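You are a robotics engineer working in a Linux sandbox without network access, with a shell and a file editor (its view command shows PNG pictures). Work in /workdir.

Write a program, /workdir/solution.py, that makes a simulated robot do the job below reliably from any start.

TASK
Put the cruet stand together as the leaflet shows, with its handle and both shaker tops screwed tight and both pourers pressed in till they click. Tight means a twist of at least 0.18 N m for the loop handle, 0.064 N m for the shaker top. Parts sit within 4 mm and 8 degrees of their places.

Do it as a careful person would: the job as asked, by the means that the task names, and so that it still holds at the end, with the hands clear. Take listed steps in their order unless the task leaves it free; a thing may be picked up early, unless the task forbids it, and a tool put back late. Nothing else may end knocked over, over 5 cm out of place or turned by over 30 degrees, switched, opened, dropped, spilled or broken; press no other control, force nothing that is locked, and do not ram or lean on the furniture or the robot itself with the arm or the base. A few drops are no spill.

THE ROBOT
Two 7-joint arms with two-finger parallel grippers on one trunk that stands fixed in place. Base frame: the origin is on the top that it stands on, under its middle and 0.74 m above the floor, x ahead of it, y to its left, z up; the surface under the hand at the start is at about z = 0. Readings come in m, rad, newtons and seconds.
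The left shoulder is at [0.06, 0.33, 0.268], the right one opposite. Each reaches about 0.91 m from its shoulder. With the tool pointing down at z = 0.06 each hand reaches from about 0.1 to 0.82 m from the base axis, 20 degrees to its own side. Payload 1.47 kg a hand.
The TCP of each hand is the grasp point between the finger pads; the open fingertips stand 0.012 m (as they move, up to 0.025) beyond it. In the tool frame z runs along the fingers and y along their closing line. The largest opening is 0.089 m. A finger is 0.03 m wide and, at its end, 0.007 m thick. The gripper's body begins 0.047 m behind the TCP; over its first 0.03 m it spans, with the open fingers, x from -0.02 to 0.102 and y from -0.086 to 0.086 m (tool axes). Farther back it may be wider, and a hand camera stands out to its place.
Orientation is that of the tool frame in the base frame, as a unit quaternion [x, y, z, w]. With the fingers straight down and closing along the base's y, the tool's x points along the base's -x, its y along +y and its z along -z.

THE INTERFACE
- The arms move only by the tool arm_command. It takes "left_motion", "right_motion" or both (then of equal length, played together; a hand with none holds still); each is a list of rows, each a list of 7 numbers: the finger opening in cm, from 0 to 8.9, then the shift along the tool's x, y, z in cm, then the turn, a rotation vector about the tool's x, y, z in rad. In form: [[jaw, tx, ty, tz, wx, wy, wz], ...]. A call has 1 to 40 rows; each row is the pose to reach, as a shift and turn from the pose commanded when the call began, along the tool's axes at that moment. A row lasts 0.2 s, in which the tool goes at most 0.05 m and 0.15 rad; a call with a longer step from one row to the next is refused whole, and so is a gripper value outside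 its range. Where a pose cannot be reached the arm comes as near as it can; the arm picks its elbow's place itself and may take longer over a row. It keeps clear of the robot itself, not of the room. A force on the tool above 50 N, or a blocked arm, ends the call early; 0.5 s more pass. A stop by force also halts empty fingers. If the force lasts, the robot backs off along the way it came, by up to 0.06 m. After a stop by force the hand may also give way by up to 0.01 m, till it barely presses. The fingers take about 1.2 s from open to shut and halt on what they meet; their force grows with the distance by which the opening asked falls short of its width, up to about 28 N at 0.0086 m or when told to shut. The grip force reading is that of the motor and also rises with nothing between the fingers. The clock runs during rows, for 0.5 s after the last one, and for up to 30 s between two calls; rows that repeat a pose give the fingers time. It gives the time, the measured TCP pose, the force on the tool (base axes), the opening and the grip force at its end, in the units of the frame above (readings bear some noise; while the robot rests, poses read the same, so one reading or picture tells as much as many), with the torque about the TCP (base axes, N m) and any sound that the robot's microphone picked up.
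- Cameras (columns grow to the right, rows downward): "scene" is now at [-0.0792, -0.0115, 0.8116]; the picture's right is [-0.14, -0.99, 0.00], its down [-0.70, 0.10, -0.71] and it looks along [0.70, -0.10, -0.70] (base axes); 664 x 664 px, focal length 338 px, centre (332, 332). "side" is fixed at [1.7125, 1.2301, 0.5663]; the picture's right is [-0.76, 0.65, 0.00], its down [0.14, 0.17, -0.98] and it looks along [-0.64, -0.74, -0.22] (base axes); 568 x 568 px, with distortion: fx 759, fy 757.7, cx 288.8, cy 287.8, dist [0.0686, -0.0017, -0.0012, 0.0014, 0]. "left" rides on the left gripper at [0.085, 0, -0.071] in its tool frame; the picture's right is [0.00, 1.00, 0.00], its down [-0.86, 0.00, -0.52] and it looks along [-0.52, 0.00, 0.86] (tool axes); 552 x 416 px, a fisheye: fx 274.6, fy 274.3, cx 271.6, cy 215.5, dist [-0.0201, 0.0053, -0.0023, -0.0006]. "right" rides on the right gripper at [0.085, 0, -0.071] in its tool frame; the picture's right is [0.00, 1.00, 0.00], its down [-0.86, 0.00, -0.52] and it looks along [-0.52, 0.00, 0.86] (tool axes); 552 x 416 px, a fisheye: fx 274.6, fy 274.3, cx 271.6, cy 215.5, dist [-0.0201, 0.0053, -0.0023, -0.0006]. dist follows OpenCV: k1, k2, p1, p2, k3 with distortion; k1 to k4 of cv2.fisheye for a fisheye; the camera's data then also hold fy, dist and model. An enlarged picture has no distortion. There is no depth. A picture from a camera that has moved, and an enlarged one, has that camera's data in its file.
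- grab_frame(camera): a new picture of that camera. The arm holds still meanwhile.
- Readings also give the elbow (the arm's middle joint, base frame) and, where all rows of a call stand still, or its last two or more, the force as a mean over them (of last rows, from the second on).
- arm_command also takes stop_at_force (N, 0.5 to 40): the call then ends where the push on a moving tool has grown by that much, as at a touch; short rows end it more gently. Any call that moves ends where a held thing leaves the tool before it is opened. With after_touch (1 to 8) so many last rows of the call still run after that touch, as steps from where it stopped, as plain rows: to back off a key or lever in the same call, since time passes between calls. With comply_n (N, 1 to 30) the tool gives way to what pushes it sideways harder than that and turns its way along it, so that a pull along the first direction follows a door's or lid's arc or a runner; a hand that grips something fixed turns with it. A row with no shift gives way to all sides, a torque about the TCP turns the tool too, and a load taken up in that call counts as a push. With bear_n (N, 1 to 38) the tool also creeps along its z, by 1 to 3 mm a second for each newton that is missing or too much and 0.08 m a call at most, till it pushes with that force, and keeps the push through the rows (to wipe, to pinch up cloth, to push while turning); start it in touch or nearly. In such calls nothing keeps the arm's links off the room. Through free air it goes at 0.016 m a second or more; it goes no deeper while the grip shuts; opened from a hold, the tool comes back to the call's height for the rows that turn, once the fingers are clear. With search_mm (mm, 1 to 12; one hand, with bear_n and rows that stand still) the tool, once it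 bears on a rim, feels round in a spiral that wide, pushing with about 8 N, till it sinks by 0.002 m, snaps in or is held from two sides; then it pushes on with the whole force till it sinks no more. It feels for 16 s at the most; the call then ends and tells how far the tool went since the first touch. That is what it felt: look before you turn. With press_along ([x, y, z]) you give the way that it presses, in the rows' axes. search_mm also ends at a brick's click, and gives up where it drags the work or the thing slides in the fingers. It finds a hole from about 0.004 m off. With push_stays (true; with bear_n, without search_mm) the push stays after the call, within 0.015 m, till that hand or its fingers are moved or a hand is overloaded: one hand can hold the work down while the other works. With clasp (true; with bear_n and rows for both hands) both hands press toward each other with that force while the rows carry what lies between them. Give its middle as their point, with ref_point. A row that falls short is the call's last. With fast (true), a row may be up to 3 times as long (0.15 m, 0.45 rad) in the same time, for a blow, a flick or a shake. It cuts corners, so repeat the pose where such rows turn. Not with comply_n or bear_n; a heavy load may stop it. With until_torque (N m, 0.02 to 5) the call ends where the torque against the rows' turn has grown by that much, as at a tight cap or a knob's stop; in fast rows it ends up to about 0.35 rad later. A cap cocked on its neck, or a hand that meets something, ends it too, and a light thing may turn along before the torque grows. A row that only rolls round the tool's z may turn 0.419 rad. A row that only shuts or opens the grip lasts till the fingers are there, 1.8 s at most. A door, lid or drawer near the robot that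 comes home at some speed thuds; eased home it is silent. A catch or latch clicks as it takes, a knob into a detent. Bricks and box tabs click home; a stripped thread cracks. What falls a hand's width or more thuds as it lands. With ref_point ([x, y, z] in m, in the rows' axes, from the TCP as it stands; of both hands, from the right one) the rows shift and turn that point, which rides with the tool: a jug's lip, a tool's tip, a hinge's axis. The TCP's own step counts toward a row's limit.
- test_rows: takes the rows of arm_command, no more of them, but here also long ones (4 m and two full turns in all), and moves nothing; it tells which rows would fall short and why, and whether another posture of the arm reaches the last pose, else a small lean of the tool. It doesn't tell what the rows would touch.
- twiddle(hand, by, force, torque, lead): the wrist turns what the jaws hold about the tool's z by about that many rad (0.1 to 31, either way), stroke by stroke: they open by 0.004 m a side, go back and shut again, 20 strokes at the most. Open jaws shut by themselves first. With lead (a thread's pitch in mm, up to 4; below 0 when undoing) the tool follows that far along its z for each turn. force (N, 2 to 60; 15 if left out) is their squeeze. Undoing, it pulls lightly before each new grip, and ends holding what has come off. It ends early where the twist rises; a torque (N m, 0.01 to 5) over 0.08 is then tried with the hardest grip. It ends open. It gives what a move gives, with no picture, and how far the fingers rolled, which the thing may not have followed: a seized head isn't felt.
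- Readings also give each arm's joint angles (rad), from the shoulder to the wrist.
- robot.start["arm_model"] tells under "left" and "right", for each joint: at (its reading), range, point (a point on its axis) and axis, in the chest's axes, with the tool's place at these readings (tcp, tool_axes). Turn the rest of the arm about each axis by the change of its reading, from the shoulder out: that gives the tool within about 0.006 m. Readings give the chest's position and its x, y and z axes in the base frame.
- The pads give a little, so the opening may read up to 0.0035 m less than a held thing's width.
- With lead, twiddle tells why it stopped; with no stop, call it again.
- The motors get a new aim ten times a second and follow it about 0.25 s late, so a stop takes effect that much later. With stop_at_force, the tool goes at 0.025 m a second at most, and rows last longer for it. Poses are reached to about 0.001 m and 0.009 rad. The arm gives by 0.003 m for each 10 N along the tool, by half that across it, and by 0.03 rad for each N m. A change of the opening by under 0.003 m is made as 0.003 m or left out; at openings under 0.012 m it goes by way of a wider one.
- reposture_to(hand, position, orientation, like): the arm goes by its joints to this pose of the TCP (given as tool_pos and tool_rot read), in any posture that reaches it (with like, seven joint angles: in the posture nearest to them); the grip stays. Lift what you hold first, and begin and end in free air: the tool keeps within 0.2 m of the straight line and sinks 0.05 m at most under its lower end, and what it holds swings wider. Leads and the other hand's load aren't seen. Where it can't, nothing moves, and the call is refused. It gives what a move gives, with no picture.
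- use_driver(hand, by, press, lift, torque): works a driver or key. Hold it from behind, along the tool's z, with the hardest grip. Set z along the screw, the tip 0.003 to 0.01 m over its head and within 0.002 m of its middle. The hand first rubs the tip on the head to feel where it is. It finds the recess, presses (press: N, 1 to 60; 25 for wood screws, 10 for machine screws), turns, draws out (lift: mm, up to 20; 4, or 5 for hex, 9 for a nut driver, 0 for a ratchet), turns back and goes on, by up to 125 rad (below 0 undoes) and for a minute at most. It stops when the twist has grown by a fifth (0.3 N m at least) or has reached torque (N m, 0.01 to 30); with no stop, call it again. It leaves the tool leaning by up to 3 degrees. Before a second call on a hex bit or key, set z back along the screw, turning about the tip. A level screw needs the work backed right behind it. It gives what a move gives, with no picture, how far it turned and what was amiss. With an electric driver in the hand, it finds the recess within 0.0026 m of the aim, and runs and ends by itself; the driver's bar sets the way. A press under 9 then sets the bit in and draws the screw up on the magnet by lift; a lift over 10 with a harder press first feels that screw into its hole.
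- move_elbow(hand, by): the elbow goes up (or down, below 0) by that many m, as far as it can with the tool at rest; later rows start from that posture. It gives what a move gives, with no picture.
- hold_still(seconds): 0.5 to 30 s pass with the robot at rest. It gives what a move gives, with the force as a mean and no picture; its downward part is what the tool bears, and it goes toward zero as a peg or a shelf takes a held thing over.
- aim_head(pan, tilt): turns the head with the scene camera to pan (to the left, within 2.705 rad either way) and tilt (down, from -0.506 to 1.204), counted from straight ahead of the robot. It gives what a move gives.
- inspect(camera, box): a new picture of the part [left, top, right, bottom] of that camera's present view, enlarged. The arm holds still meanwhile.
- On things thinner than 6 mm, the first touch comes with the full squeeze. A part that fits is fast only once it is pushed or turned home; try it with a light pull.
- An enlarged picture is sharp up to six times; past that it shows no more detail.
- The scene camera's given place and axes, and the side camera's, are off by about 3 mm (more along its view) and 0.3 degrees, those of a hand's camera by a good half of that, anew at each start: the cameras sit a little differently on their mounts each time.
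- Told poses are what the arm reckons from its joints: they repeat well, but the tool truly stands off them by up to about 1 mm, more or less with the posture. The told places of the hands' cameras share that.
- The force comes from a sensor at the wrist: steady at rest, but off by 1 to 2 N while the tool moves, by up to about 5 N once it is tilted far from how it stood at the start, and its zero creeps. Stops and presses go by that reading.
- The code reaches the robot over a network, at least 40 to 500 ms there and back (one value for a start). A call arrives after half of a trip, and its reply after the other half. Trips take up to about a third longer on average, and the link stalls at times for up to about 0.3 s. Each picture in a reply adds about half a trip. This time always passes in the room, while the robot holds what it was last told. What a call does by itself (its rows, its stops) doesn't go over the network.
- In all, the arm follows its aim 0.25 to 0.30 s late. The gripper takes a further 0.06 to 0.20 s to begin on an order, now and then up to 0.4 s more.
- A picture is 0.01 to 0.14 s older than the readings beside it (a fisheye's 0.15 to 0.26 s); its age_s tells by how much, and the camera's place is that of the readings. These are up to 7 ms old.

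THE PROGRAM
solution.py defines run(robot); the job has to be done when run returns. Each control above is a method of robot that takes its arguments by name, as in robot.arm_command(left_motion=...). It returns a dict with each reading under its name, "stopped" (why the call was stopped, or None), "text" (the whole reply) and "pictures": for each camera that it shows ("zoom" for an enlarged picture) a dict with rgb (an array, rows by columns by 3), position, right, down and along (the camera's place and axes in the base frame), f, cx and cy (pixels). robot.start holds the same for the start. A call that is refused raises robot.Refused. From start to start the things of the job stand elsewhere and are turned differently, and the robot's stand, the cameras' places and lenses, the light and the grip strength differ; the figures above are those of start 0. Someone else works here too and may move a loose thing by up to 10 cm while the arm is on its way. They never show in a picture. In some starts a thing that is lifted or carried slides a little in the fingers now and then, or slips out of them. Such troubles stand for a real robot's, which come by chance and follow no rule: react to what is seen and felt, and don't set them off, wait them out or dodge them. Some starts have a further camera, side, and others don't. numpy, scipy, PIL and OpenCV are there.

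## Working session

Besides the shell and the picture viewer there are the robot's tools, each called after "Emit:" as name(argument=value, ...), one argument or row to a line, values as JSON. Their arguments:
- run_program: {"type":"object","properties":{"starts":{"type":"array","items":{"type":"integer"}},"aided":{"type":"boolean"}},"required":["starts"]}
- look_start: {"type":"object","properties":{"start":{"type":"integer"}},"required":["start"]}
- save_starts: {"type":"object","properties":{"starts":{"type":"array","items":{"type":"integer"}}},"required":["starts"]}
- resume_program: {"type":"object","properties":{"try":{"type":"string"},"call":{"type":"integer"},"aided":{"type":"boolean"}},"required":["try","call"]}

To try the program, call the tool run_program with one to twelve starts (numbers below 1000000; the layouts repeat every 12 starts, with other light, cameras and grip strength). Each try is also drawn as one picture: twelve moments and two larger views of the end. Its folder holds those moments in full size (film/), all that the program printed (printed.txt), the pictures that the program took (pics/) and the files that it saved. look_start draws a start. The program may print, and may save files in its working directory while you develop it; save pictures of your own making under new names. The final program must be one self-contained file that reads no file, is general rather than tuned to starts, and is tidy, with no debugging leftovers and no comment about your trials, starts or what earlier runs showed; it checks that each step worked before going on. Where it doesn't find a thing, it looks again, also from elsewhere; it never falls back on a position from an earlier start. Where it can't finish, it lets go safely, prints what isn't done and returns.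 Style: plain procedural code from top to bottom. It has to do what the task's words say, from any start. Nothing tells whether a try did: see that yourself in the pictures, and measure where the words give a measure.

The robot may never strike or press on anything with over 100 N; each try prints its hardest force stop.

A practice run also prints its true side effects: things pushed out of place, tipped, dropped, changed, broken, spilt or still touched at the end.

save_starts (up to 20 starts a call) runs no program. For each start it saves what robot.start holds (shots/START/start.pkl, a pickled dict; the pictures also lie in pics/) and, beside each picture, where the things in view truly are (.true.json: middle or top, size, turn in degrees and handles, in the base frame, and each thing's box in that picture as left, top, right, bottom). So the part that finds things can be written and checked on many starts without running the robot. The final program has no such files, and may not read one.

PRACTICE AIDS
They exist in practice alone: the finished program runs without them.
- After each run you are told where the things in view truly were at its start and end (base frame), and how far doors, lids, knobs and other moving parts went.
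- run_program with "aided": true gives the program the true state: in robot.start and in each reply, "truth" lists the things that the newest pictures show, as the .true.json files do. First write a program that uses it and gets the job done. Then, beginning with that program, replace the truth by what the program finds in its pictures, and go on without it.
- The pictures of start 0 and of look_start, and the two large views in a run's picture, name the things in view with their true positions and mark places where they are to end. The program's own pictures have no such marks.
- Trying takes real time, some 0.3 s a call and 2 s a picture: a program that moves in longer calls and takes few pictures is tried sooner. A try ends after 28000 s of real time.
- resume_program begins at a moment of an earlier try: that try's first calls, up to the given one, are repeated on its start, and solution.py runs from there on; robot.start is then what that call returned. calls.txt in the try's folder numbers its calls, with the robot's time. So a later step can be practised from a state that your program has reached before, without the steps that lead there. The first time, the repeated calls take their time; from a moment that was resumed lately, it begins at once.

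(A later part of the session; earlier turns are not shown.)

```bash
cd /workdir; ls dev dev/p; wc -l dev/p/*; cat dev/p/6_task.py
```

```text
dev:
acc.py
armchk.py
armfit.py
brief.sh
build.sh
cal.pkl
cal.py
dv.py
exp_arm.py
exp_arm2.py
geo.py
kin.py
leaf.pkl
lib0.py
lib1.py
log.sh
mem.py
mkresume.py
mont.py
off.py
old
old10
old2
old3
old4
old5
old6
old7
old8
old9
p
reg.py
reg2.py
replay.py
sol_048.py
sub.py
trays.py
vis.py

dev/p:
1_head.py
2_arm.py
3_move.py
4_see.py
5_find.py
6_task.py
7_run.py
8_dev.py
9_drop.py
9_exp.py
9_resume.py
  145 dev/p/1_head.py
  206 dev/p/2_arm.py
  197 dev/p/3_move.py
  207 dev/p/4_see.py
  280 dev/p/5_find.py
  563 dev/p/6_task.py
   40 dev/p/7_run.py
   97 dev/p/8_dev.py
   17 dev/p/9_drop.py
    9 dev/p/9_exp.py
    9 dev/p/9_resume.py
 1770 total


# ---------------------------------------------------------------- taking and setting down

# Grips on a thing that stands: its width, the fingers' opening, the height of the TCP over its foot,
# and the pitches of the hand in the order of preference.
GRIP = {
    'dish': (9.5, 40, 75, [0]), 'carrier': (18, 40, 68, [0]), 'handle': (8, 40, 76, [0]),
    'holder': (28, 40, 63.7, [30, -30, 20, -20]), 'shaker': (32, 44, 63.7, [30, -30, 20, -20]),
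    'top': (32, 44, 29.7, [30, -30]), 'cruet': (21, 34, 123, [0]), 'pourer': (24, 34, 32, [-45]),
}
# Grips on a thing that lies, from which a quarter turn stands it up: width, opening, the TCP's place along it, pitch.
TIP = {'pourer': (24, 34, 32, 45), 'top': (32, 44, 26, 60), 'shaker': (32, 44, 48, 45), 'holder': (28, 40, 48, 45),
       'cruet': (42, 54, 66, 45), 'handle': (16, 60, 40, 48)}
# Grips on a thing that lies, from straight above: width, opening, places along it, and the pads' depth under its axis.
LIFTS = {
    'pourer': [(24, 32, (18, 11, 25, 5, 31), 3), (23.5, 32, (18, 11, 25), -3), (6, 14, (43, 48), 3), (14, 20, (-7, -9), 2.5)],
    'top': [(32, 42, (7, 0, 14), 5)], 'shaker': [(32, 42, (28, 18, 38), 5)], 'holder': [(28, 38, (28, 18, 38), 5)],
    'cruet': [(42, 52, (40, 28, 52), 5)], 'handle': [(16, 26, (24, 12), 4), (49, 60, (71.5,), 3)],
}
SLIDE = 16  # how far a carried thing may have slid down in the fingers
AROUND = np.arange(0, 360, 10.0)
DABS = 0.55 * np.sqrt(np.arange(32))[:, None] * heading(137.5 * np.arange(32))  # a spiral of places round a hole


def nearer_hand(name):
    return min(HANDS, key=lambda hand: np.linalg.norm(things[name][:2] - shoulder(hand)[:2]))


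def sizes(name):
    """The width at which the thing is held as it rests now, and the opening for that."""
    return (TIP if things[name][4] > 45 else GRIP)[shape(name)][:2]


def grips(hand, name, pose, pitch):
    """The hand's poses that hold the thing, were it at this pose. If it does not stand, they can tip it up."""
    kind = shape(name)
    if pose[4] < 45:
        yaws = {'carrier': pose[3] + AROUND[::9], 'handle': pose[3] + AROUND[9::18]}.get(kind, AROUND)
        height, aside = pose[2] + GRIP[kind][2], 24.3 * np.sin(np.radians(pitch)) * (kind == 'pourer')
    else:
        aside, pitch = TIP[kind][2:]
        height = floor(middle(name, pose)) + heading(pitch) @ [24.5, 15, 0] + 1.3
        yaws, aside = ([pose[3]], aside) if pose[4] < 135 else (AROUND, 13.7)
    return within_wrist(hand, [[*(pose[:2] + aside * heading(yaw)[:2]), height, yaw, pitch] for yaw in yaws])


def best(hand, poses, opening, points):
    """The pose with the most room, and that room. Among roomy poses the wrist's middle is preferred."""
    gaps = merit(hand, poses, opening, points)
    i = np.argmax(np.minimum(gaps, 12) - np.abs(poses[:, 3] - middle_yaw(hand, poses)) / 100 - np.arange(len(poses)) / 1000)
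    return poses[i], gaps[i]


def grasp(hand, name, options, fit=None):
    """Looks at the thing twice from close by, and shuts the fingers on it at the best of options(pose)."""
    size, opening = fit or sizes(name)
    use(hand)
    grip, gap = best(hand, options(things[name]), opening, obstacles(name))
    if gap < 0.5:
        doubt(name)
        travel(hand, [*things[name][:2], 210, middle_yaw(hand, things[name]), 0])
        look(hand, name)
        raise RuntimeError(f'there is no room to take the {name}')
    # A part in its seat is found by what it sits on, unless the camera looks straight down on it.
    shown = SEATS[name][0] if seated(name) and grip[4] < 15 else name
    # A standing loop shows its yaw only when it is seen face on.
    aside = np.copysign(90, middle_yaw(hand, grip) - grip[3]) * (shown == 'handle' and things[name][4] < 45)
    state['jaw'][hand] = state['opening'] = opening
    travel(hand, grip + [0, 0, 60, aside, 0])
    for turned, height in ((aside, 55), (0, 35)):
        sure = look(hand, shown)[1]
        poses = options(things[name])
        grip = poses[np.argmin(np.linalg.norm(poses - grip, axis=1))]
        glide(hand, [grip + [0, 0, 55, turned, 0], grip + [0, 0, height, turned, 0]])
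    state['rest'] = reading(hand, 'ft_force'), reading(hand, 'ft_torque')
    move(hand, grip, step=6, stop_at_force=6)
    if actual(hand)[2] > grip[2] + 2 or not -4 < set_jaws(hand, 0) - size < 2.5:
        state['failed'].append(grip)
        if not sure or width(hand) < 1:
            doubt(name)
        raise RuntimeError(f'the fingers did not get hold of the {name}')


def hold(hand, name):
    """Notes how the hand holds the thing, which the fingers have set in their middle."""
    pose, grip = things[name], state['pose'][hand]
    tcp, tool = measured(hand)
    state['held'][hand] = dict(name=name, origin=grip, foot=(pose[:3] - tcp) @ tool * [1, 0, 1],
                               axes=tool.T @ turn(grip[3] if is_round(name, pose[4]) else pose[3], pose[4]))
    state.update(loose=None, fallen={})


def carried(hand, pose):
    """The pose of what the hand holds, were the hand at this pose."""
    held, tool = state['held'][hand], tool_axes(pose)
    axes = tool @ held['axes']
    yaw = np.degrees(np.arctan2(-axes[0, 1], axes[1, 1]))
    tilt = np.degrees(np.arctan2(axes[:, 2] @ heading(yaw), axes[2, 2]))
    return np.array([*(pose[:3] + tool @ held['foot']), yaw + 180 * (tilt < -45), abs(tilt)])


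def check_hold(hand):
    """Looks at what the hand holds, for how far it has slid down and how far aside the camera takes it to be."""
    held = state['held'][hand]
    name, pose = held['name'], carried(hand, actual(hand))
    tcp, tool = measured(hand)
    pose[:3] = tcp + tool @ held['foot']
    view = photo(hand, middle(name, pose), 110 if name == 'carrier' else 55)
    model = in_sight(view, edges(name), pose, fingers(hand))
    moves = [[*tool[:, 1], 0, 0]]
    if name != 'handle':  # its loop is seen edge on, which does not show its height
        moves.append([0, 0, 1, 0, 0])
        poses = pose + grid([0], [0], np.arange(-SLIDE, 2), [0], [0])
        pose = poses[np.argmax(match([view], model, poses, 0.8))]
    pose, rate = climb(lambda poses, step: match([view], model, poses, step), pose, moves, 0.8)
    if rate > 0.25:
        held['foot'] = (pose[:3] - tcp) @ tool


def carrying_to(hand, place, yaw, pitch):
    """The hand's pose, at this yaw and pitch, that brings the foot of what it holds to the place."""
    foot = tool_axes([0, 0, 0, yaw, pitch]) @ state['held'][hand]['foot']
    return np.array([*(np.asarray(place)[:3] - foot), yaw, pitch])


def lower(hand, goal, clear, force=5):
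    """Goes down to the goal, feeling its way for the last clear mm. Returns how far over the goal it is stopped."""
    glide(hand, raised(goal, clear))
    move(hand, raised(goal, -3), step=force / 2, stop_at_force=force)
    return actual(hand)[2] - goal[2]


def release(hand):
    state['held'][hand] = None
    set_jaws(hand, state['opening'])
    glide(hand, raised(actual(hand), 60), step=15)


def let_go(hand):
    """After a mishap: puts back what the hand still holds, opens it and lifts it clear."""
    held = state['held'][hand]
    if held and width(hand) > 1:
        if not held.get('returned'):
            held['returned'] = True
            travel(hand, raised(held['origin'], 25))
        move(hand, [*state['pose'][hand][:2], held['origin'][2] - 3, *state['pose'][hand][3:]], step=3, stop_at_force=5)
    state['held'][hand] = None
    if state['jaw'][hand] == 0:
        set_jaws(hand, state['opening'])
    if state['pose'][hand][2] < 220:
        move(hand, raised(actual(hand), 60), step=5, stop_at_force=8)


# ---------------------------------------------------------------- things that lie, or stand in a tight place

def open_spots(hand, points):
    """A few places that are well clear of these points and handy for the hand, the best one first."""
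    homes = np.array([things[n] for n in things if shape(n) in ('tray', 'dish')])
    spots = grid(homes[:, 0].mean() + np.arange(-90, 121, 15), np.arange(homes[:, 1].min() - 120, homes[:, 1].max() + 121, 15))
    far = np.linalg.norm(spots - [500, 0.75 * shoulder(hand)[1]], axis=1)
    rates = np.minimum(cKDTree(points[:, :2]).query(spots)[0], 70) - far / 30
    chosen = []
    for _ in range(10):
        chosen.append(spots[np.argmax(rates)])
        rates[np.linalg.norm(spots - chosen[-1], axis=1) < 50] = -np.inf
    return chosen


def put_down(hand, name):
    """Sets the part that has just been taken down in the open, turned as far toward its usual rest as the wrist allows."""
    hold(hand, name)
    pitches = np.arange(-45, 61)
    tilts = np.array([carried(hand, np.array([0, 0, 0, 0, pitch]))[4] for pitch in pitches])
    height, tilt = min(RESTS[shape(name)], key=lambda rest: max(np.abs(tilts - rest[1]).min(), 3))
    pitch = pitches[np.argmin(np.abs(tilts - tilt))]
    points = obstacles(name)
    body = np.vstack([load(hand), hand_skin(hand_boxes(width(hand))[:1], 8)])
    plans = []
    for spot in open_spots(hand, points):
        for goal in within_wrist(hand, [[*spot, 0, yaw, pitch] for yaw in AROUND[::2]]):
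            goal[:2] += spot - middle(name, carried(hand, goal))[:2]
            goal[2] = floor(spot) - (body @ tool_axes(goal)[2]).min()
            pose = np.array([*carried(hand, goal)[:2], floor(spot) + height, carried(hand, goal)[3], tilt])
            gap = merit(hand, goal, state['opening'], points)[0]
            if tilt > 45 and gap > 0:  # it has to be taken again
                gap = min(gap, merit(hand, grips(hand, name, pose, 0), TIP[shape(name)][1], points).max())
            plans.append((min(gap, 15) - abs(goal[3] - state['pose'][hand][3]) / 100, gap, goal, pose))
        _, gap, goal, pose = max(plans, key=lambda plan: plan[0])
        if gap > 6:
            break
    if gap < 0.5:
        raise RuntimeError(f'there is no room to put the {name} down')
    travel(hand, raised(goal, 30))
    lower(hand, goal, SLIDE)
    things[name] = pose
    release(hand)
    look(hand, name)


def roll_clear(hand, name):
    """Rolls a lying thing under the shut fingertips, to the side where it has more room. It goes half as far as they do."""
    size, _, places, _ = LIFTS[shape(name)][0]
    crown = np.array([0, 0, places[0]])
    tree = cKDTree(obstacles(name)[:, :2])
    sides = things[name][3] + np.array([90, -90])
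    way = max(heading(sides), key=lambda way: tree.query((placed(crown, things[name]) + 20 * way)[:2])[0])
    grasp(hand, name, lambda pose: within_wrist(
        hand, [[*(placed(crown, pose) - 9 * way + [0, 0, size / 2 + 26]), yaw, 0] for yaw in sides]), (0, 0))
    push(hand, [0, 0, 7], state['rest'][0])
    move(hand, state['pose'][hand] + [*(36 * way), 0, 0], step=4)
    things[name] = things[name] + [*(18 * way), 0, 0]
    release(hand)
    look(hand, name)


def take_lying(hand, name):
    """Takes a lying thing from straight above, after rolling it clear if there is no room for the fingers."""
    def options(pose, places, depth):
        return within_wrist(hand, [[*(placed(np.array([0, 0, along]), pose) + [0, 0, 24.3 - depth]), pose[3] + flip, 0]
                                   for along in places for flip in (0, 180)])
    lifts = LIFTS[shape(name)]
    for rolls_left in (2, 1, 0):
        # A grip over the axis stays above the rims, wherever they are, and so needs less room.
        gaps = [best(hand, options(things[name], places, depth), opening, obstacles(name))[1] * (4 if depth < 0 else 1)
                for _, opening, places, depth in lifts]
        if max(gaps) > 2.5 or not rolls_left:
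            break
        roll_clear(hand, name)
    size, opening, *where = lifts[np.argmax(np.minimum(gaps, 4))]
    grasp(hand, name, lambda pose: options(pose, *where), (size, opening))


def from_above(hand, name, pose):
    """Upright grips on a thing that stands either way up, also with the thing off the middle of the pads."""
    poses = grips(hand, name, np.array([*pose[:2], floor(pose), 0, 0]), 0)
    return np.array([grip + [*(by * heading(grip[3])), 0, 0] for by in (0, 7, -7) for grip in poses])


def make_ready(hand, name):
    """Moves a part from a tight place into the open, and stands it up. A pourer is tipped up only on its way."""
    for moves in range(3):
        pose, points, pitches = things[name], obstacles(name), GRIP[shape(name)][3]
        gap = max(best(hand, grips(hand, name, pose, pitch), sizes(name)[1], points)[1] for pitch in pitches)
        tight = gap < 3 and not moves
        if leans(name, pose) or tight and not is_round(name, pose[4]) and pose[4] > 5:
            take_lying(hand, name)
        elif tight and pitches[0]:
            grasp(hand, name, lambda pose: from_above(hand, name, pose))
        elif pose[4] > 45 and shape(name) != 'pourer':
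            grasp(hand, name, lambda pose: grips(hand, name, pose, 0))
        else:
            return
        put_down(hand, name)


# ---------------------------------------------------------------- the stand as a whole

def turn_stand(hand, by):
    """Lifts the stand just off the table by its handle, and turns it."""
    def options(pose):
        poses = grips(hand, 'handle', pose, 0)
        return poses[[np.argmin(np.abs(poses[:, 3] + by / 2 - middle_yaw(hand, pose)))]]
    grasp(hand, 'handle', options)
    start = state['pose'][hand]
    move(hand, raised(start, 9), step=3)
    stopped = move(hand, start + [0, 0, 9, by, 0], swing=6, until_torque=0.15)
    end = np.array([*start[:3], state['pose'][hand][3], 0])
    move(hand, raised(end, -3), step=2, stop_at_force=16)
    note('dish', things['dish'] + end - start)
    release(hand)
    look(hand, 'dish')
    if stopped:
        raise RuntimeError('the stand did not turn freely')


def present(hand, rate, enough):
    """Turns the stand, if need be, till rate() finds enough room for the work at hand."""
    rates, kept = [], dict(things)
    for by in sorted(range(-160, 181, 20), key=abs):
        note('dish', things['dish'] + [0, 0, 0, by, 0])
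        rates.append((min(rate(), enough), -abs(by), by))
        things.update(kept)
        if rates[-1][0] >= enough or 'handle' not in fitted:
            break
    by = max(rates)[2]
    parts = int(np.ceil(abs(by) / 120))
    for _ in range(parts):
        turn_stand(hand, by / parts)


def plan_setting(hand, name):
    """The hand's pose that sets the part in its seat, at a pitch at which it can be taken too, and the room."""
    _, opening, _, pitches = GRIP[shape(name)]
    points = obstacles(name, SEATS[name][0])
    plans = []
    for pitch in pitches:
        goal, gap = best(hand, grips(hand, name, seat_pose(name), pitch), opening, points[points[:, 2] > 40])
        if gap > 0:
            taking = best(hand, grips(hand, name, things[name], pitch), sizes(name)[1], obstacles(name))[1]
            # The part comes in over the handle, and the arm must not be stretched out up there.
            elbow = postures(hand, raised(goal, 190 - seat_pose(name)[2]))[0][0, 3]
            gap = min(gap, taking + 3, 10 * elbow)
        plans.append((min(gap, 6), -len(plans), goal))
        if gap >= 6:
            break
    gap, _, goal = max(plans)
    return goal, gap


def feel_for_seat(hand, goal, sunk, force):
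    """Dabs round a rim with what the hand holds, till it sinks to less than sunk mm over the goal."""
    for aside in DABS:
        pose = actual(hand)
        if pose[2] - goal[2] < sunk:
            break
        dab = goal + [*aside, 0, 0]
        glide(hand, [raised(pose, 3), [*dab[:2], pose[2] + 3, *dab[3:]]], step=2)
        move(hand, raised(dab, -3), step=force / 2, stop_at_force=force)


def deliver(hand, name, yaw, pitch):
    """Carries the part over its seat, looks at the part and the seat once more, and lowers it into that seat."""
    base, _, entry = SEATS[name]
    clear = entry + 24
    hold(hand, name)
    lookout = carrying_to(hand, raised(seat_pose(name), clear), yaw, pitch)
    if base != 'dish':
        lookout[:3] += 35 * heading(yaw) if pitch > 0 else [0, 0, 55]
        lookout = best(hand, lookout + grid([0], [0], [0, 25, 50, 75], [0], [0]), width(hand), obstacles(name))[0]
    travel(hand, lookout)
    check_hold(hand)
    look(hand, base)
    goal = carrying_to(hand, seat_pose(name), yaw, pitch)
    if base != 'dish' and pitch > 0:
        travel(hand, raised(goal, clear))
    sunk, force = min(entry * 0.55, SLIDE), 5 if base == 'dish' else 3
    lower(hand, goal, clear, force)
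    feel_for_seat(hand, goal, sunk, force)
    # A threaded part that sinks no deeper anywhere has slid in the fingers, and its thread has caught.
    if actual(hand)[2] - goal[2] > (SLIDE if shape(name) in ('handle', 'top') else sunk):
        raise RuntimeError(f'the {name} does not go into its seat')
    if name == 'handle' and actual(hand)[2] - goal[2] < -2:
        raise RuntimeError('the handle misses the stud')
    if actual(hand)[2] - goal[2] > 1.5:
        move(hand, [*actual(hand)[:2], *raised(goal, -3)[2:]], step=2, stop_at_force=5)
    things[name] = pose = np.array([*seat_pose(name)[:3], carried(hand, goal)[3], 0])
    state.update(loose=name, turned=0.0, sunk=0.0)
    release(hand)
    look(hand, name)
    if not seated(name):
        doubt(name)
        raise RuntimeError(f'the {name} is not in its seat')
    if name == 'handle':  # the stud centres it better than a picture shows
        things[name] = pose


def insert(name):
    """Sets a part loosely in its seat, unless it is there already."""
    if not seated(name):
        hand = nearer_hand(name)
        make_ready(hand, name)
        present(hand, lambda: plan_setting(hand, name)[1], 5)
        goal, gap = plan_setting(hand, name)
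        if gap < 0.5:
            raise RuntimeError(f'there is no room to set the {name}')
        grasp(hand, name, lambda pose: grips(hand, name, pose, goal[4]))
        deliver(hand, name, *goal[3:])


def hand_at_stand():
    """The hand that has worked last."""
    return min(HANDS, key=lambda hand: np.linalg.norm(state['pose'][hand][:2] - things['dish'][:2]))


# ---------------------------------------------------------------- the steps

def square_up(hand):
    """Takes the dish's square post anew till the opening shows that the pads lie on its faces."""
    way = 1
    for _ in range(6):
        before = width(hand)
        off = np.degrees(np.arcsin(np.clip((before / 8.1) ** 2 - 1, 0, 1))) / 2
        if off < 3:
            return
        set_jaws(hand, 24)
        glide(hand, state['pose'][hand] + [0, 0, 0, way * off, 0])
        if set_jaws(hand, 0) > before + 0.2:
            way = -way
    raise RuntimeError('the fingers do not lie square on the post')


def place_dish():
    """Sets the dish where both hands can work on it and get round it, with its post at a known yaw."""
    hand = nearer_hand('dish')
    points = obstacles('dish')
    spots = grid(np.arange(470, 561, 10), np.arange(-200, 201, 10), [0])
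    free = cKDTree(points[points[:, 2] < 30, :2]).query(spots[:, :2])[0]
    spot = spots[np.argmin(np.linalg.norm(spots - [500, 10, 0], axis=1) + 10 * np.maximum(0, 138 - free))]
    grasp(hand, 'dish', lambda pose: grips(hand, 'dish', pose, 0)[::9])
    square_up(hand)
    hold(hand, 'dish')
    goal = carrying_to(hand, spot, state['pose'][hand][3] + wrap(10 - state['pose'][hand][3], 90), 0)
    travel(hand, raised(goal, 24))
    if lower(hand, goal, SLIDE) > SLIDE - 2:
        raise RuntimeError('the dish does not come down on the table')
    things['dish'] = np.array([*spot, 190, 0])
    release(hand)
    look(hand, 'dish')
    state['site'] = things['dish'][:2].copy()


def fit_carrier():
    if not seated('carrier'):
        # The post's yaw holds only as long as nothing has moved or touched the dish.
        if np.linalg.norm(things['dish'][:2] - state.pop('site', np.inf)) > 8:
            place_dish()
            del state['site']
        hand = nearer_hand('carrier')

        def options(pose):
            poses = grips(hand, 'carrier', pose, 0)
            return poses[np.abs(poses[:, 3] + wrap(things['dish'][3] - pose[3]) - middle_yaw(hand, things['dish'])) < 140]
        grasp(hand, 'carrier', options)
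        deliver(hand, 'carrier', state['pose'][hand][3] + wrap(things['dish'][3] - things['carrier'][3]), 0)
    things['dish'][3] = things['carrier'][3]
    fitted.append('carrier')


def tighten_handle(hand, force):
    """Turns the handle on in small steps and returns the twist. A loop that is nearly in line is brought into line."""
    push(hand, [0, 0, force], state['rest'][0])
    most = 0
    for _ in range(12):
        send(hand, state['pose'][hand] - [0, 0, 0, 3, 0])
        twist = (reading(hand, 'ft_torque') - state['rest'][1])[2]
        most = max(most, twist)
        if most > 0.28 and not (twist == most < 0.5 and 4 < wrap(state['pose'][hand][3] - things['dish'][3], 180) < 20):
            break
    return most


def fit_handle():
    things.setdefault('socket 3', things['handle'] * [1, 1, 1, 0, 0])  # the one in which the handle stands
    insert('handle')
    hand = hand_at_stand()
    grasp(hand, 'handle', lambda pose: grips(hand, 'handle', pose, 0))
    goal, last = state['pose'][hand].copy(), middle_yaw(hand, things['dish']) - 90
    force = twist = 0
    for _ in range(16):
        move(hand, [*goal[:2], goal[2] - 2, *state['pose'][hand][3:]])
        goal[2:4] = goal[2] - (state['pose'][hand][3] - last) / 360, last
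        stopped = move(hand, raised(goal, -2), until_torque=0.1)
        if stopped:
            force = min(force + 5, 20)
            twist = tighten_handle(hand, force)
        things['handle'][2:4] = max(74, goal[2] - GRIP['handle'][2]), actual(hand)[3] + 90
        if twist > 0.25:
            break
        if not stopped:
            move(hand, goal)
            set_jaws(hand, 68)
            glide(hand, goal + [0, 0, 0, 180, 0], swing=23)
            if set_jaws(hand, 0) < 1:
                doubt('handle')
                raise RuntimeError('the handle has come off the stud')
    else:
        raise RuntimeError('the handle does not come tight')
    yaw = things['handle'][3]
    set_jaws(hand, 14)
    release(hand)
    look(hand, 'dish')
    things['handle'][2:4] = 74, yaw
    fitted.append('handle')


def fill_ring(name):
    insert(name)
    fitted.append(name)


def stroke_range(hand, name):
    """The widest run of poses, counter-clockwise, through which the hand can turn a top on its shaker."""
    runs = [[]]
    for pitch in GRIP['top'][3]:
        poses = grips(hand, name, raised(seat_pose(name), -4), pitch)
        poses = poses[np.argsort(poses[:, 3])]
        runs.append([])
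        for pose, gap in zip(poses, merit(hand, poses, 40, obstacles(name, SEATS[name][0]), lift=14)):
            runs[-1].append(pose) if gap > 2.5 else runs.append([])
    return np.array(max(runs, key=len))


def fit_top(name):
    """Screws a top down. The push keeps the shaker from turning along till the twist is about twice what is asked."""
    insert(name)
    hand = hand_at_stand()
    present(hand, lambda: len(stroke_range(hand, name)), 9)
    run = stroke_range(hand, name)
    if len(run) < 4:
        raise RuntimeError(f'there is no room to turn the {name}')
    grasp(hand, name, lambda pose: np.array([[*pose[:2], pose[2] + GRIP['top'][2], *grip[3:]] for grip in run]))
    entry, first, last = state['pose'][hand], run[-1, 3], run[0, 3]
    tight, limit = False, state['turned'] + 1400
    while not tight and state['turned'] < limit:
        start, press = state['pose'][hand], 8 if state['turned'] < 1000 else 12
        move(hand, raised(start, -press))
        height = actual(hand)[2]
        stopped = move(hand, [*start[:2], start[2] - press, last, start[4]], until_torque=0.09)
        stroke = start[3] - actual(hand)[3]
        state['turned'] += max(stroke, 10)
        state['sunk'] += height - actual(hand)[2]
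        tight = stopped and state['sunk'] > 3 and state['turned'] > (600 if stroke < 50 else 900)
        if not stopped:
            move(hand, raised(state['pose'][hand], press))
        things[name][2] = seat_pose(name)[2] - min(6, state['turned'] / 130)
        set_jaws(hand, 40)
        glide(hand, [*entry[:2], things[name][2] + GRIP['top'][2] + 2, first, entry[4]])
        set_jaws(hand, 0)
    goal = state['pose'][hand]
    push(hand, [0, 0, 13], state['rest'][0])
    move(hand, [*state['pose'][hand][:3], min(entry[3], first - 30), entry[4]], swing=4)
    move(hand, raised(actual(hand), -1))
    set_jaws(hand, 40)
    glide(hand, [*goal[:3], *entry[3:]])
    release(hand)
    look(hand, name)
    if not tight:
        raise RuntimeError(f'the {name} does not come tight')
    fitted.append(name)


def fit_pourer(name):
    """Sets a pourer in its cruet's neck, and presses on its collar, with the spout between the fingers, till it clicks."""
    state['snapped'] = False
    insert(name)
    hand, cruet = hand_at_stand(), SEATS[name][0]

    def plan():
        poses = within_wrist(hand, [[*raised(things[name], 50)[:3], yaw, 0] for yaw in AROUND])
        return best(hand, poses, 12, obstacles(name, cruet))
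    present(hand, lambda: plan()[1], 5)
    goal, gap = plan()
    if gap < 0.5:
        raise RuntimeError(f'there is no room to press the {name}')
    use(hand)
    state['jaw'][hand] = 12
    travel(hand, raised(goal, 55))
    look(hand, name)
    goal[:2] = things[name][:2]
    rest = reading(hand, 'ft_force')
    if abs(lower(hand, raised(goal, -4), 45) - 4) > 4:
        doubt(name)
        raise RuntimeError(f'the fingers did not come down on the collar of the {name}')
    for force in (10, 17, 24, 31, 38):
        if not state['snapped']:
            push(hand, [0, 0, force], rest)
    move(hand, raised(actual(hand), 10))
    glide(hand, raised(goal, 55))
    look(hand, name)
    if not state['snapped']:
        raise RuntimeError(f'the {name} did not click')
    fitted.append(name)
```

```bash
cd /workdir; cat dev/p/1_head.py dev/p/7_run.py; cat dev/build.sh
```

```text
"""Puts the cruet stand together in the leaflet's order.

Lengths are in mm and angles in degrees, in the robot's base frame. A hand's pose
is [x, y, z, yaw, pitch]: with pitch > 0 the wrist leans toward the azimuth yaw,
and the hand's camera is on the far side of the fingers. A thing's pose is
[x, y, z, yaw, tilt] of the middle of its foot; its axis leans by tilt toward yaw.
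"""
import cv2
import numpy as np
from scipy.spatial import cKDTree
from scipy.spatial.transform import Rotation

HANDS = ('left', 'right')
PARTS = ('dish', 'carrier', 'oil', 'vinegar', 'holder', 'salt', 'pepper', 'handle',
         'top 1', 'top 2', 'pourer 1', 'pourer 2')
SHAPE = {'oil': 'cruet', 'vinegar': 'cruet', 'salt': 'shaker', 'pepper': 'shaker'}
TRAY_FLOOR, TRAY_RIM, DISH_FLOOR = 4.0, 18.0, 6.0
TRAY_HALF = np.array([162.5, 132.5])
BLACK = np.float32(14)  # a picture's values scale with the light as if black lay this far under zero

# Outlines of the round things, as (radius, height) from the foot up.
PROFILE = {
    'dish': [(82, 0), (82, 12)],
    'cruet': [(21, 0), (21, 68), (10.5, 96), (10.5, 110)],
    'shaker': [(16, 0), (16, 50), (12, 50), (12, 61)],
    'holder': [(14, 0), (14, 52), (11, 52), (11, 68)],
    'top': [(16, 0), (16, 13.5), (10, 17), (3, 18)],
    'pourer': [(6.8, 0), (7, 12), (12, 12), (12, 24), (4, 27), (2.3, 54)],
    'handle': [(8, 0), (8, 48)],
    'socket': [(11.5, 0), (11.5, 12)],
}
# The carrier's rings, as (x, y, outer radius) from its sleeve.
RINGS = {'holder': (0, -51.2, 18), 'salt': (-47.2, -26.2, 20), 'pepper': (47.2, -26.2, 20),
         'oil': (-36.3, 29.9, 25), 'vinegar': (36.3, 29.9, 25)}
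# What each part sits on, how far over that thing's foot it is set, and how far it sinks past the rim to get there.
SEATS = {'carrier': ('dish', 6, 82), 'handle': ('dish', 78, 10), **dict.fromkeys(RINGS, ('dish', 6, 33)),
         'top 1': ('salt', 56, 5), 'top 2': ('pepper', 56, 5), 'pourer 1': ('vinegar', 99, 11), 'pourer 2': ('oil', 99, 11)}

state = {}  # the robot, its last reply, and what each hand holds and was last told
things = {}  # name -> pose, as last seen
fitted = []  # the parts that sit on the dish


def shape(name):
    """The kind of body that a name such as 'salt' or 'top 2' stands for."""
    word = name.split()[0]
    return SHAPE.get(word, word)


def turn(yaw, tilt):
    """Rotation matrices: tilt about y, then yaw about z."""
    yaw, tilt = np.broadcast_arrays(np.radians(yaw), np.radians(tilt))
    c, s, up, out = np.cos(yaw), np.sin(yaw), np.cos(tilt), np.sin(tilt)
    return np.stack([c * up, -s, c * out, s * up, c, s * out, -out, 0 * c, up], -1).reshape(c.shape + (3, 3))


def tool_axes(pose):
    pose = np.asarray(pose, float)
    return turn(pose[..., 3], pose[..., 4] + 180)


def heading(yaw):
    a = np.radians(yaw)
    return np.stack([np.cos(a), np.sin(a), 0 * a], -1)


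def wrap(angle, period=360):
    return (angle + period / 2) % period - period / 2


def raised(pose, by):
    return np.asarray(pose, float) + [0, 0, by, 0, 0]


def line(a, b, step):
    """Points from a to b, both included, no farther apart than step."""
    a, b = np.asarray(a, float), np.asarray(b, float)
    return np.linspace(a, b, int(np.ceil(np.linalg.norm(b - a) / step)) + 1)


def grid(*ranges):
    """Every mix of these values, as rows."""
    return np.stack(np.meshgrid(*ranges, indexing='ij'), -1).reshape(-1, len(ranges)).astype(float)


def circle(radius, z, x=0.0, y=0.0, step=4.0):
    count = max(6, int(2 * np.pi * radius / step))
    return heading(np.arange(count) * 360 / count) * radius + [x, y, z]


def frame(half, z):
    """The corners of a rectangle, with the first one once more at the end."""
    return np.array([[x * half[0], y * half[1], z] for x, y in ((-1, -1), (1, -1), (1, 1), (-1, 1), (-1, -1))], float)


def skin(name):
    """Points on a thing's surface, in its own frame."""
    kind = shape(name)
    outline = PROFILE.get(kind, [])
    parts = [circle(r, z) for a, b in zip(outline, outline[1:]) for r, z in line(a, b, 6)]
    if kind == 'dish':
        parts += [circle(5, z) for z in range(10, 89, 6)]
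    if kind == 'carrier':
        parts += [circle(12, z) for z in range(2, 69, 6)]
        parts += [circle(r, z, x, y) for x, y, r in RINGS.values() for z in (0, 33)]
    if kind == 'handle':
        parts += [circle(r, x)[:, ::-1] + [0, 0, 71.5] for r, x in ((24.5, 0), (21, -4), (21, 4))]
    if kind == 'tray':
        rims = frame(TRAY_HALF, TRAY_RIM), frame(TRAY_HALF - 5, TRAY_RIM)
        parts += [line(a, b, 4) for corners in rims for a, b in zip(corners, corners[1:])]
    if kind == 'leaflet':
        parts += [line((97, y, 0), (-53, y, 265), 12) for y in range(-210, 211, 12)]
    return np.vstack(parts)


def placed(points, pose):
    return points @ turn(pose[3], pose[4]).T + pose[:3]


def seat_pose(name):
    base, height, _ = SEATS[name]
    x, y, _ = RINGS.get(name, (0, 0, 0))
    return np.array([*placed(np.array([x, y, height]), things[base]), things[base][3] + 110 * (name == 'handle'), 0])


def seated(name):
    return name in SEATS and things[name][4] < 5 and np.linalg.norm(things[name][:3] - seat_pose(name)[:3]) < 9


def obstacles(*but):
    clouds = [placed(skin(n), p) for n, p in things.items() if n not in but]
    return np.vstack([np.zeros((1, 3)), state['cloth'], *clouds])


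def floor(places):
    """The height of what lies flat at these places: the table, a tray or the dish."""
    places = np.asarray(places, float)[..., :2]
    height = np.zeros(places.shape[:-1])
    for name, pose in things.items():
        local = (places - pose[:2]) @ turn(pose[3], 0)[:2, :2]
        if shape(name) == 'tray':
            height = np.where((np.abs(local) < TRAY_HALF).all(-1), TRAY_FLOOR, height)
        if name == 'dish':
            height = np.where(np.linalg.norm(local, axis=-1) < 80, DISH_FLOOR, height)
    return height


STEPS = [
    ('setting out the dish', place_dish), *[('checking the cameras', calibrate, hand) for hand in HANDS],
    ('fitting the carrier', fit_carrier), ('screwing on the handle', fit_handle),
    *[(f'setting in the {name}', fill_ring, name) for name in ('holder', 'pepper', 'salt')],
    *[(f'screwing on {name}', fit_top, name) for name in ('top 1', 'top 2')],
    *[(f'setting in the {name}', fill_ring, name) for name in ('oil', 'vinegar')],
    *[(f'pressing in {name}', fit_pourer, name) for name in ('pourer 1', 'pourer 2')],
]


def attempt(step, *args):
    """Runs a step and tells whether it worked. After a mishap the hands let go, and everything is looked for afresh."""
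    state['failed'].clear()
    for mishaps in range(12):
        try:
            if mishaps or not things:
                for hand in HANDS:
                    let_go(hand)
                survey()
            step(*args)
            return True
        except (RuntimeError, state['robot'].Refused) as mishap:
            print(f'Mishap: {mishap}.')
    return False


def run(robot):
    begin(robot)
    left = list(STEPS)
    while left and attempt(*left[0][1:]):
        del left[0]
    for hand in HANDS * 2:
        try:
            let_go(hand)
            park(hand)
        except (RuntimeError, robot.Refused) as mishap:
            print(f'Mishap: {mishap}.')
    print(f'Not done: {"; ".join(step[0] for step in left)}.' if left else 'The cruet stand is together.')
cd /workdir; cat dev/p/1_head.py dev/p/2_arm.py dev/p/3_move.py dev/p/4_see.py dev/p/5_find.py dev/p/6_task.py dev/p/7_run.py > solution.py
for f in "$@"; do cat dev/p/$f.py >> solution.py; done; python3 -m py_compile solution.py
```

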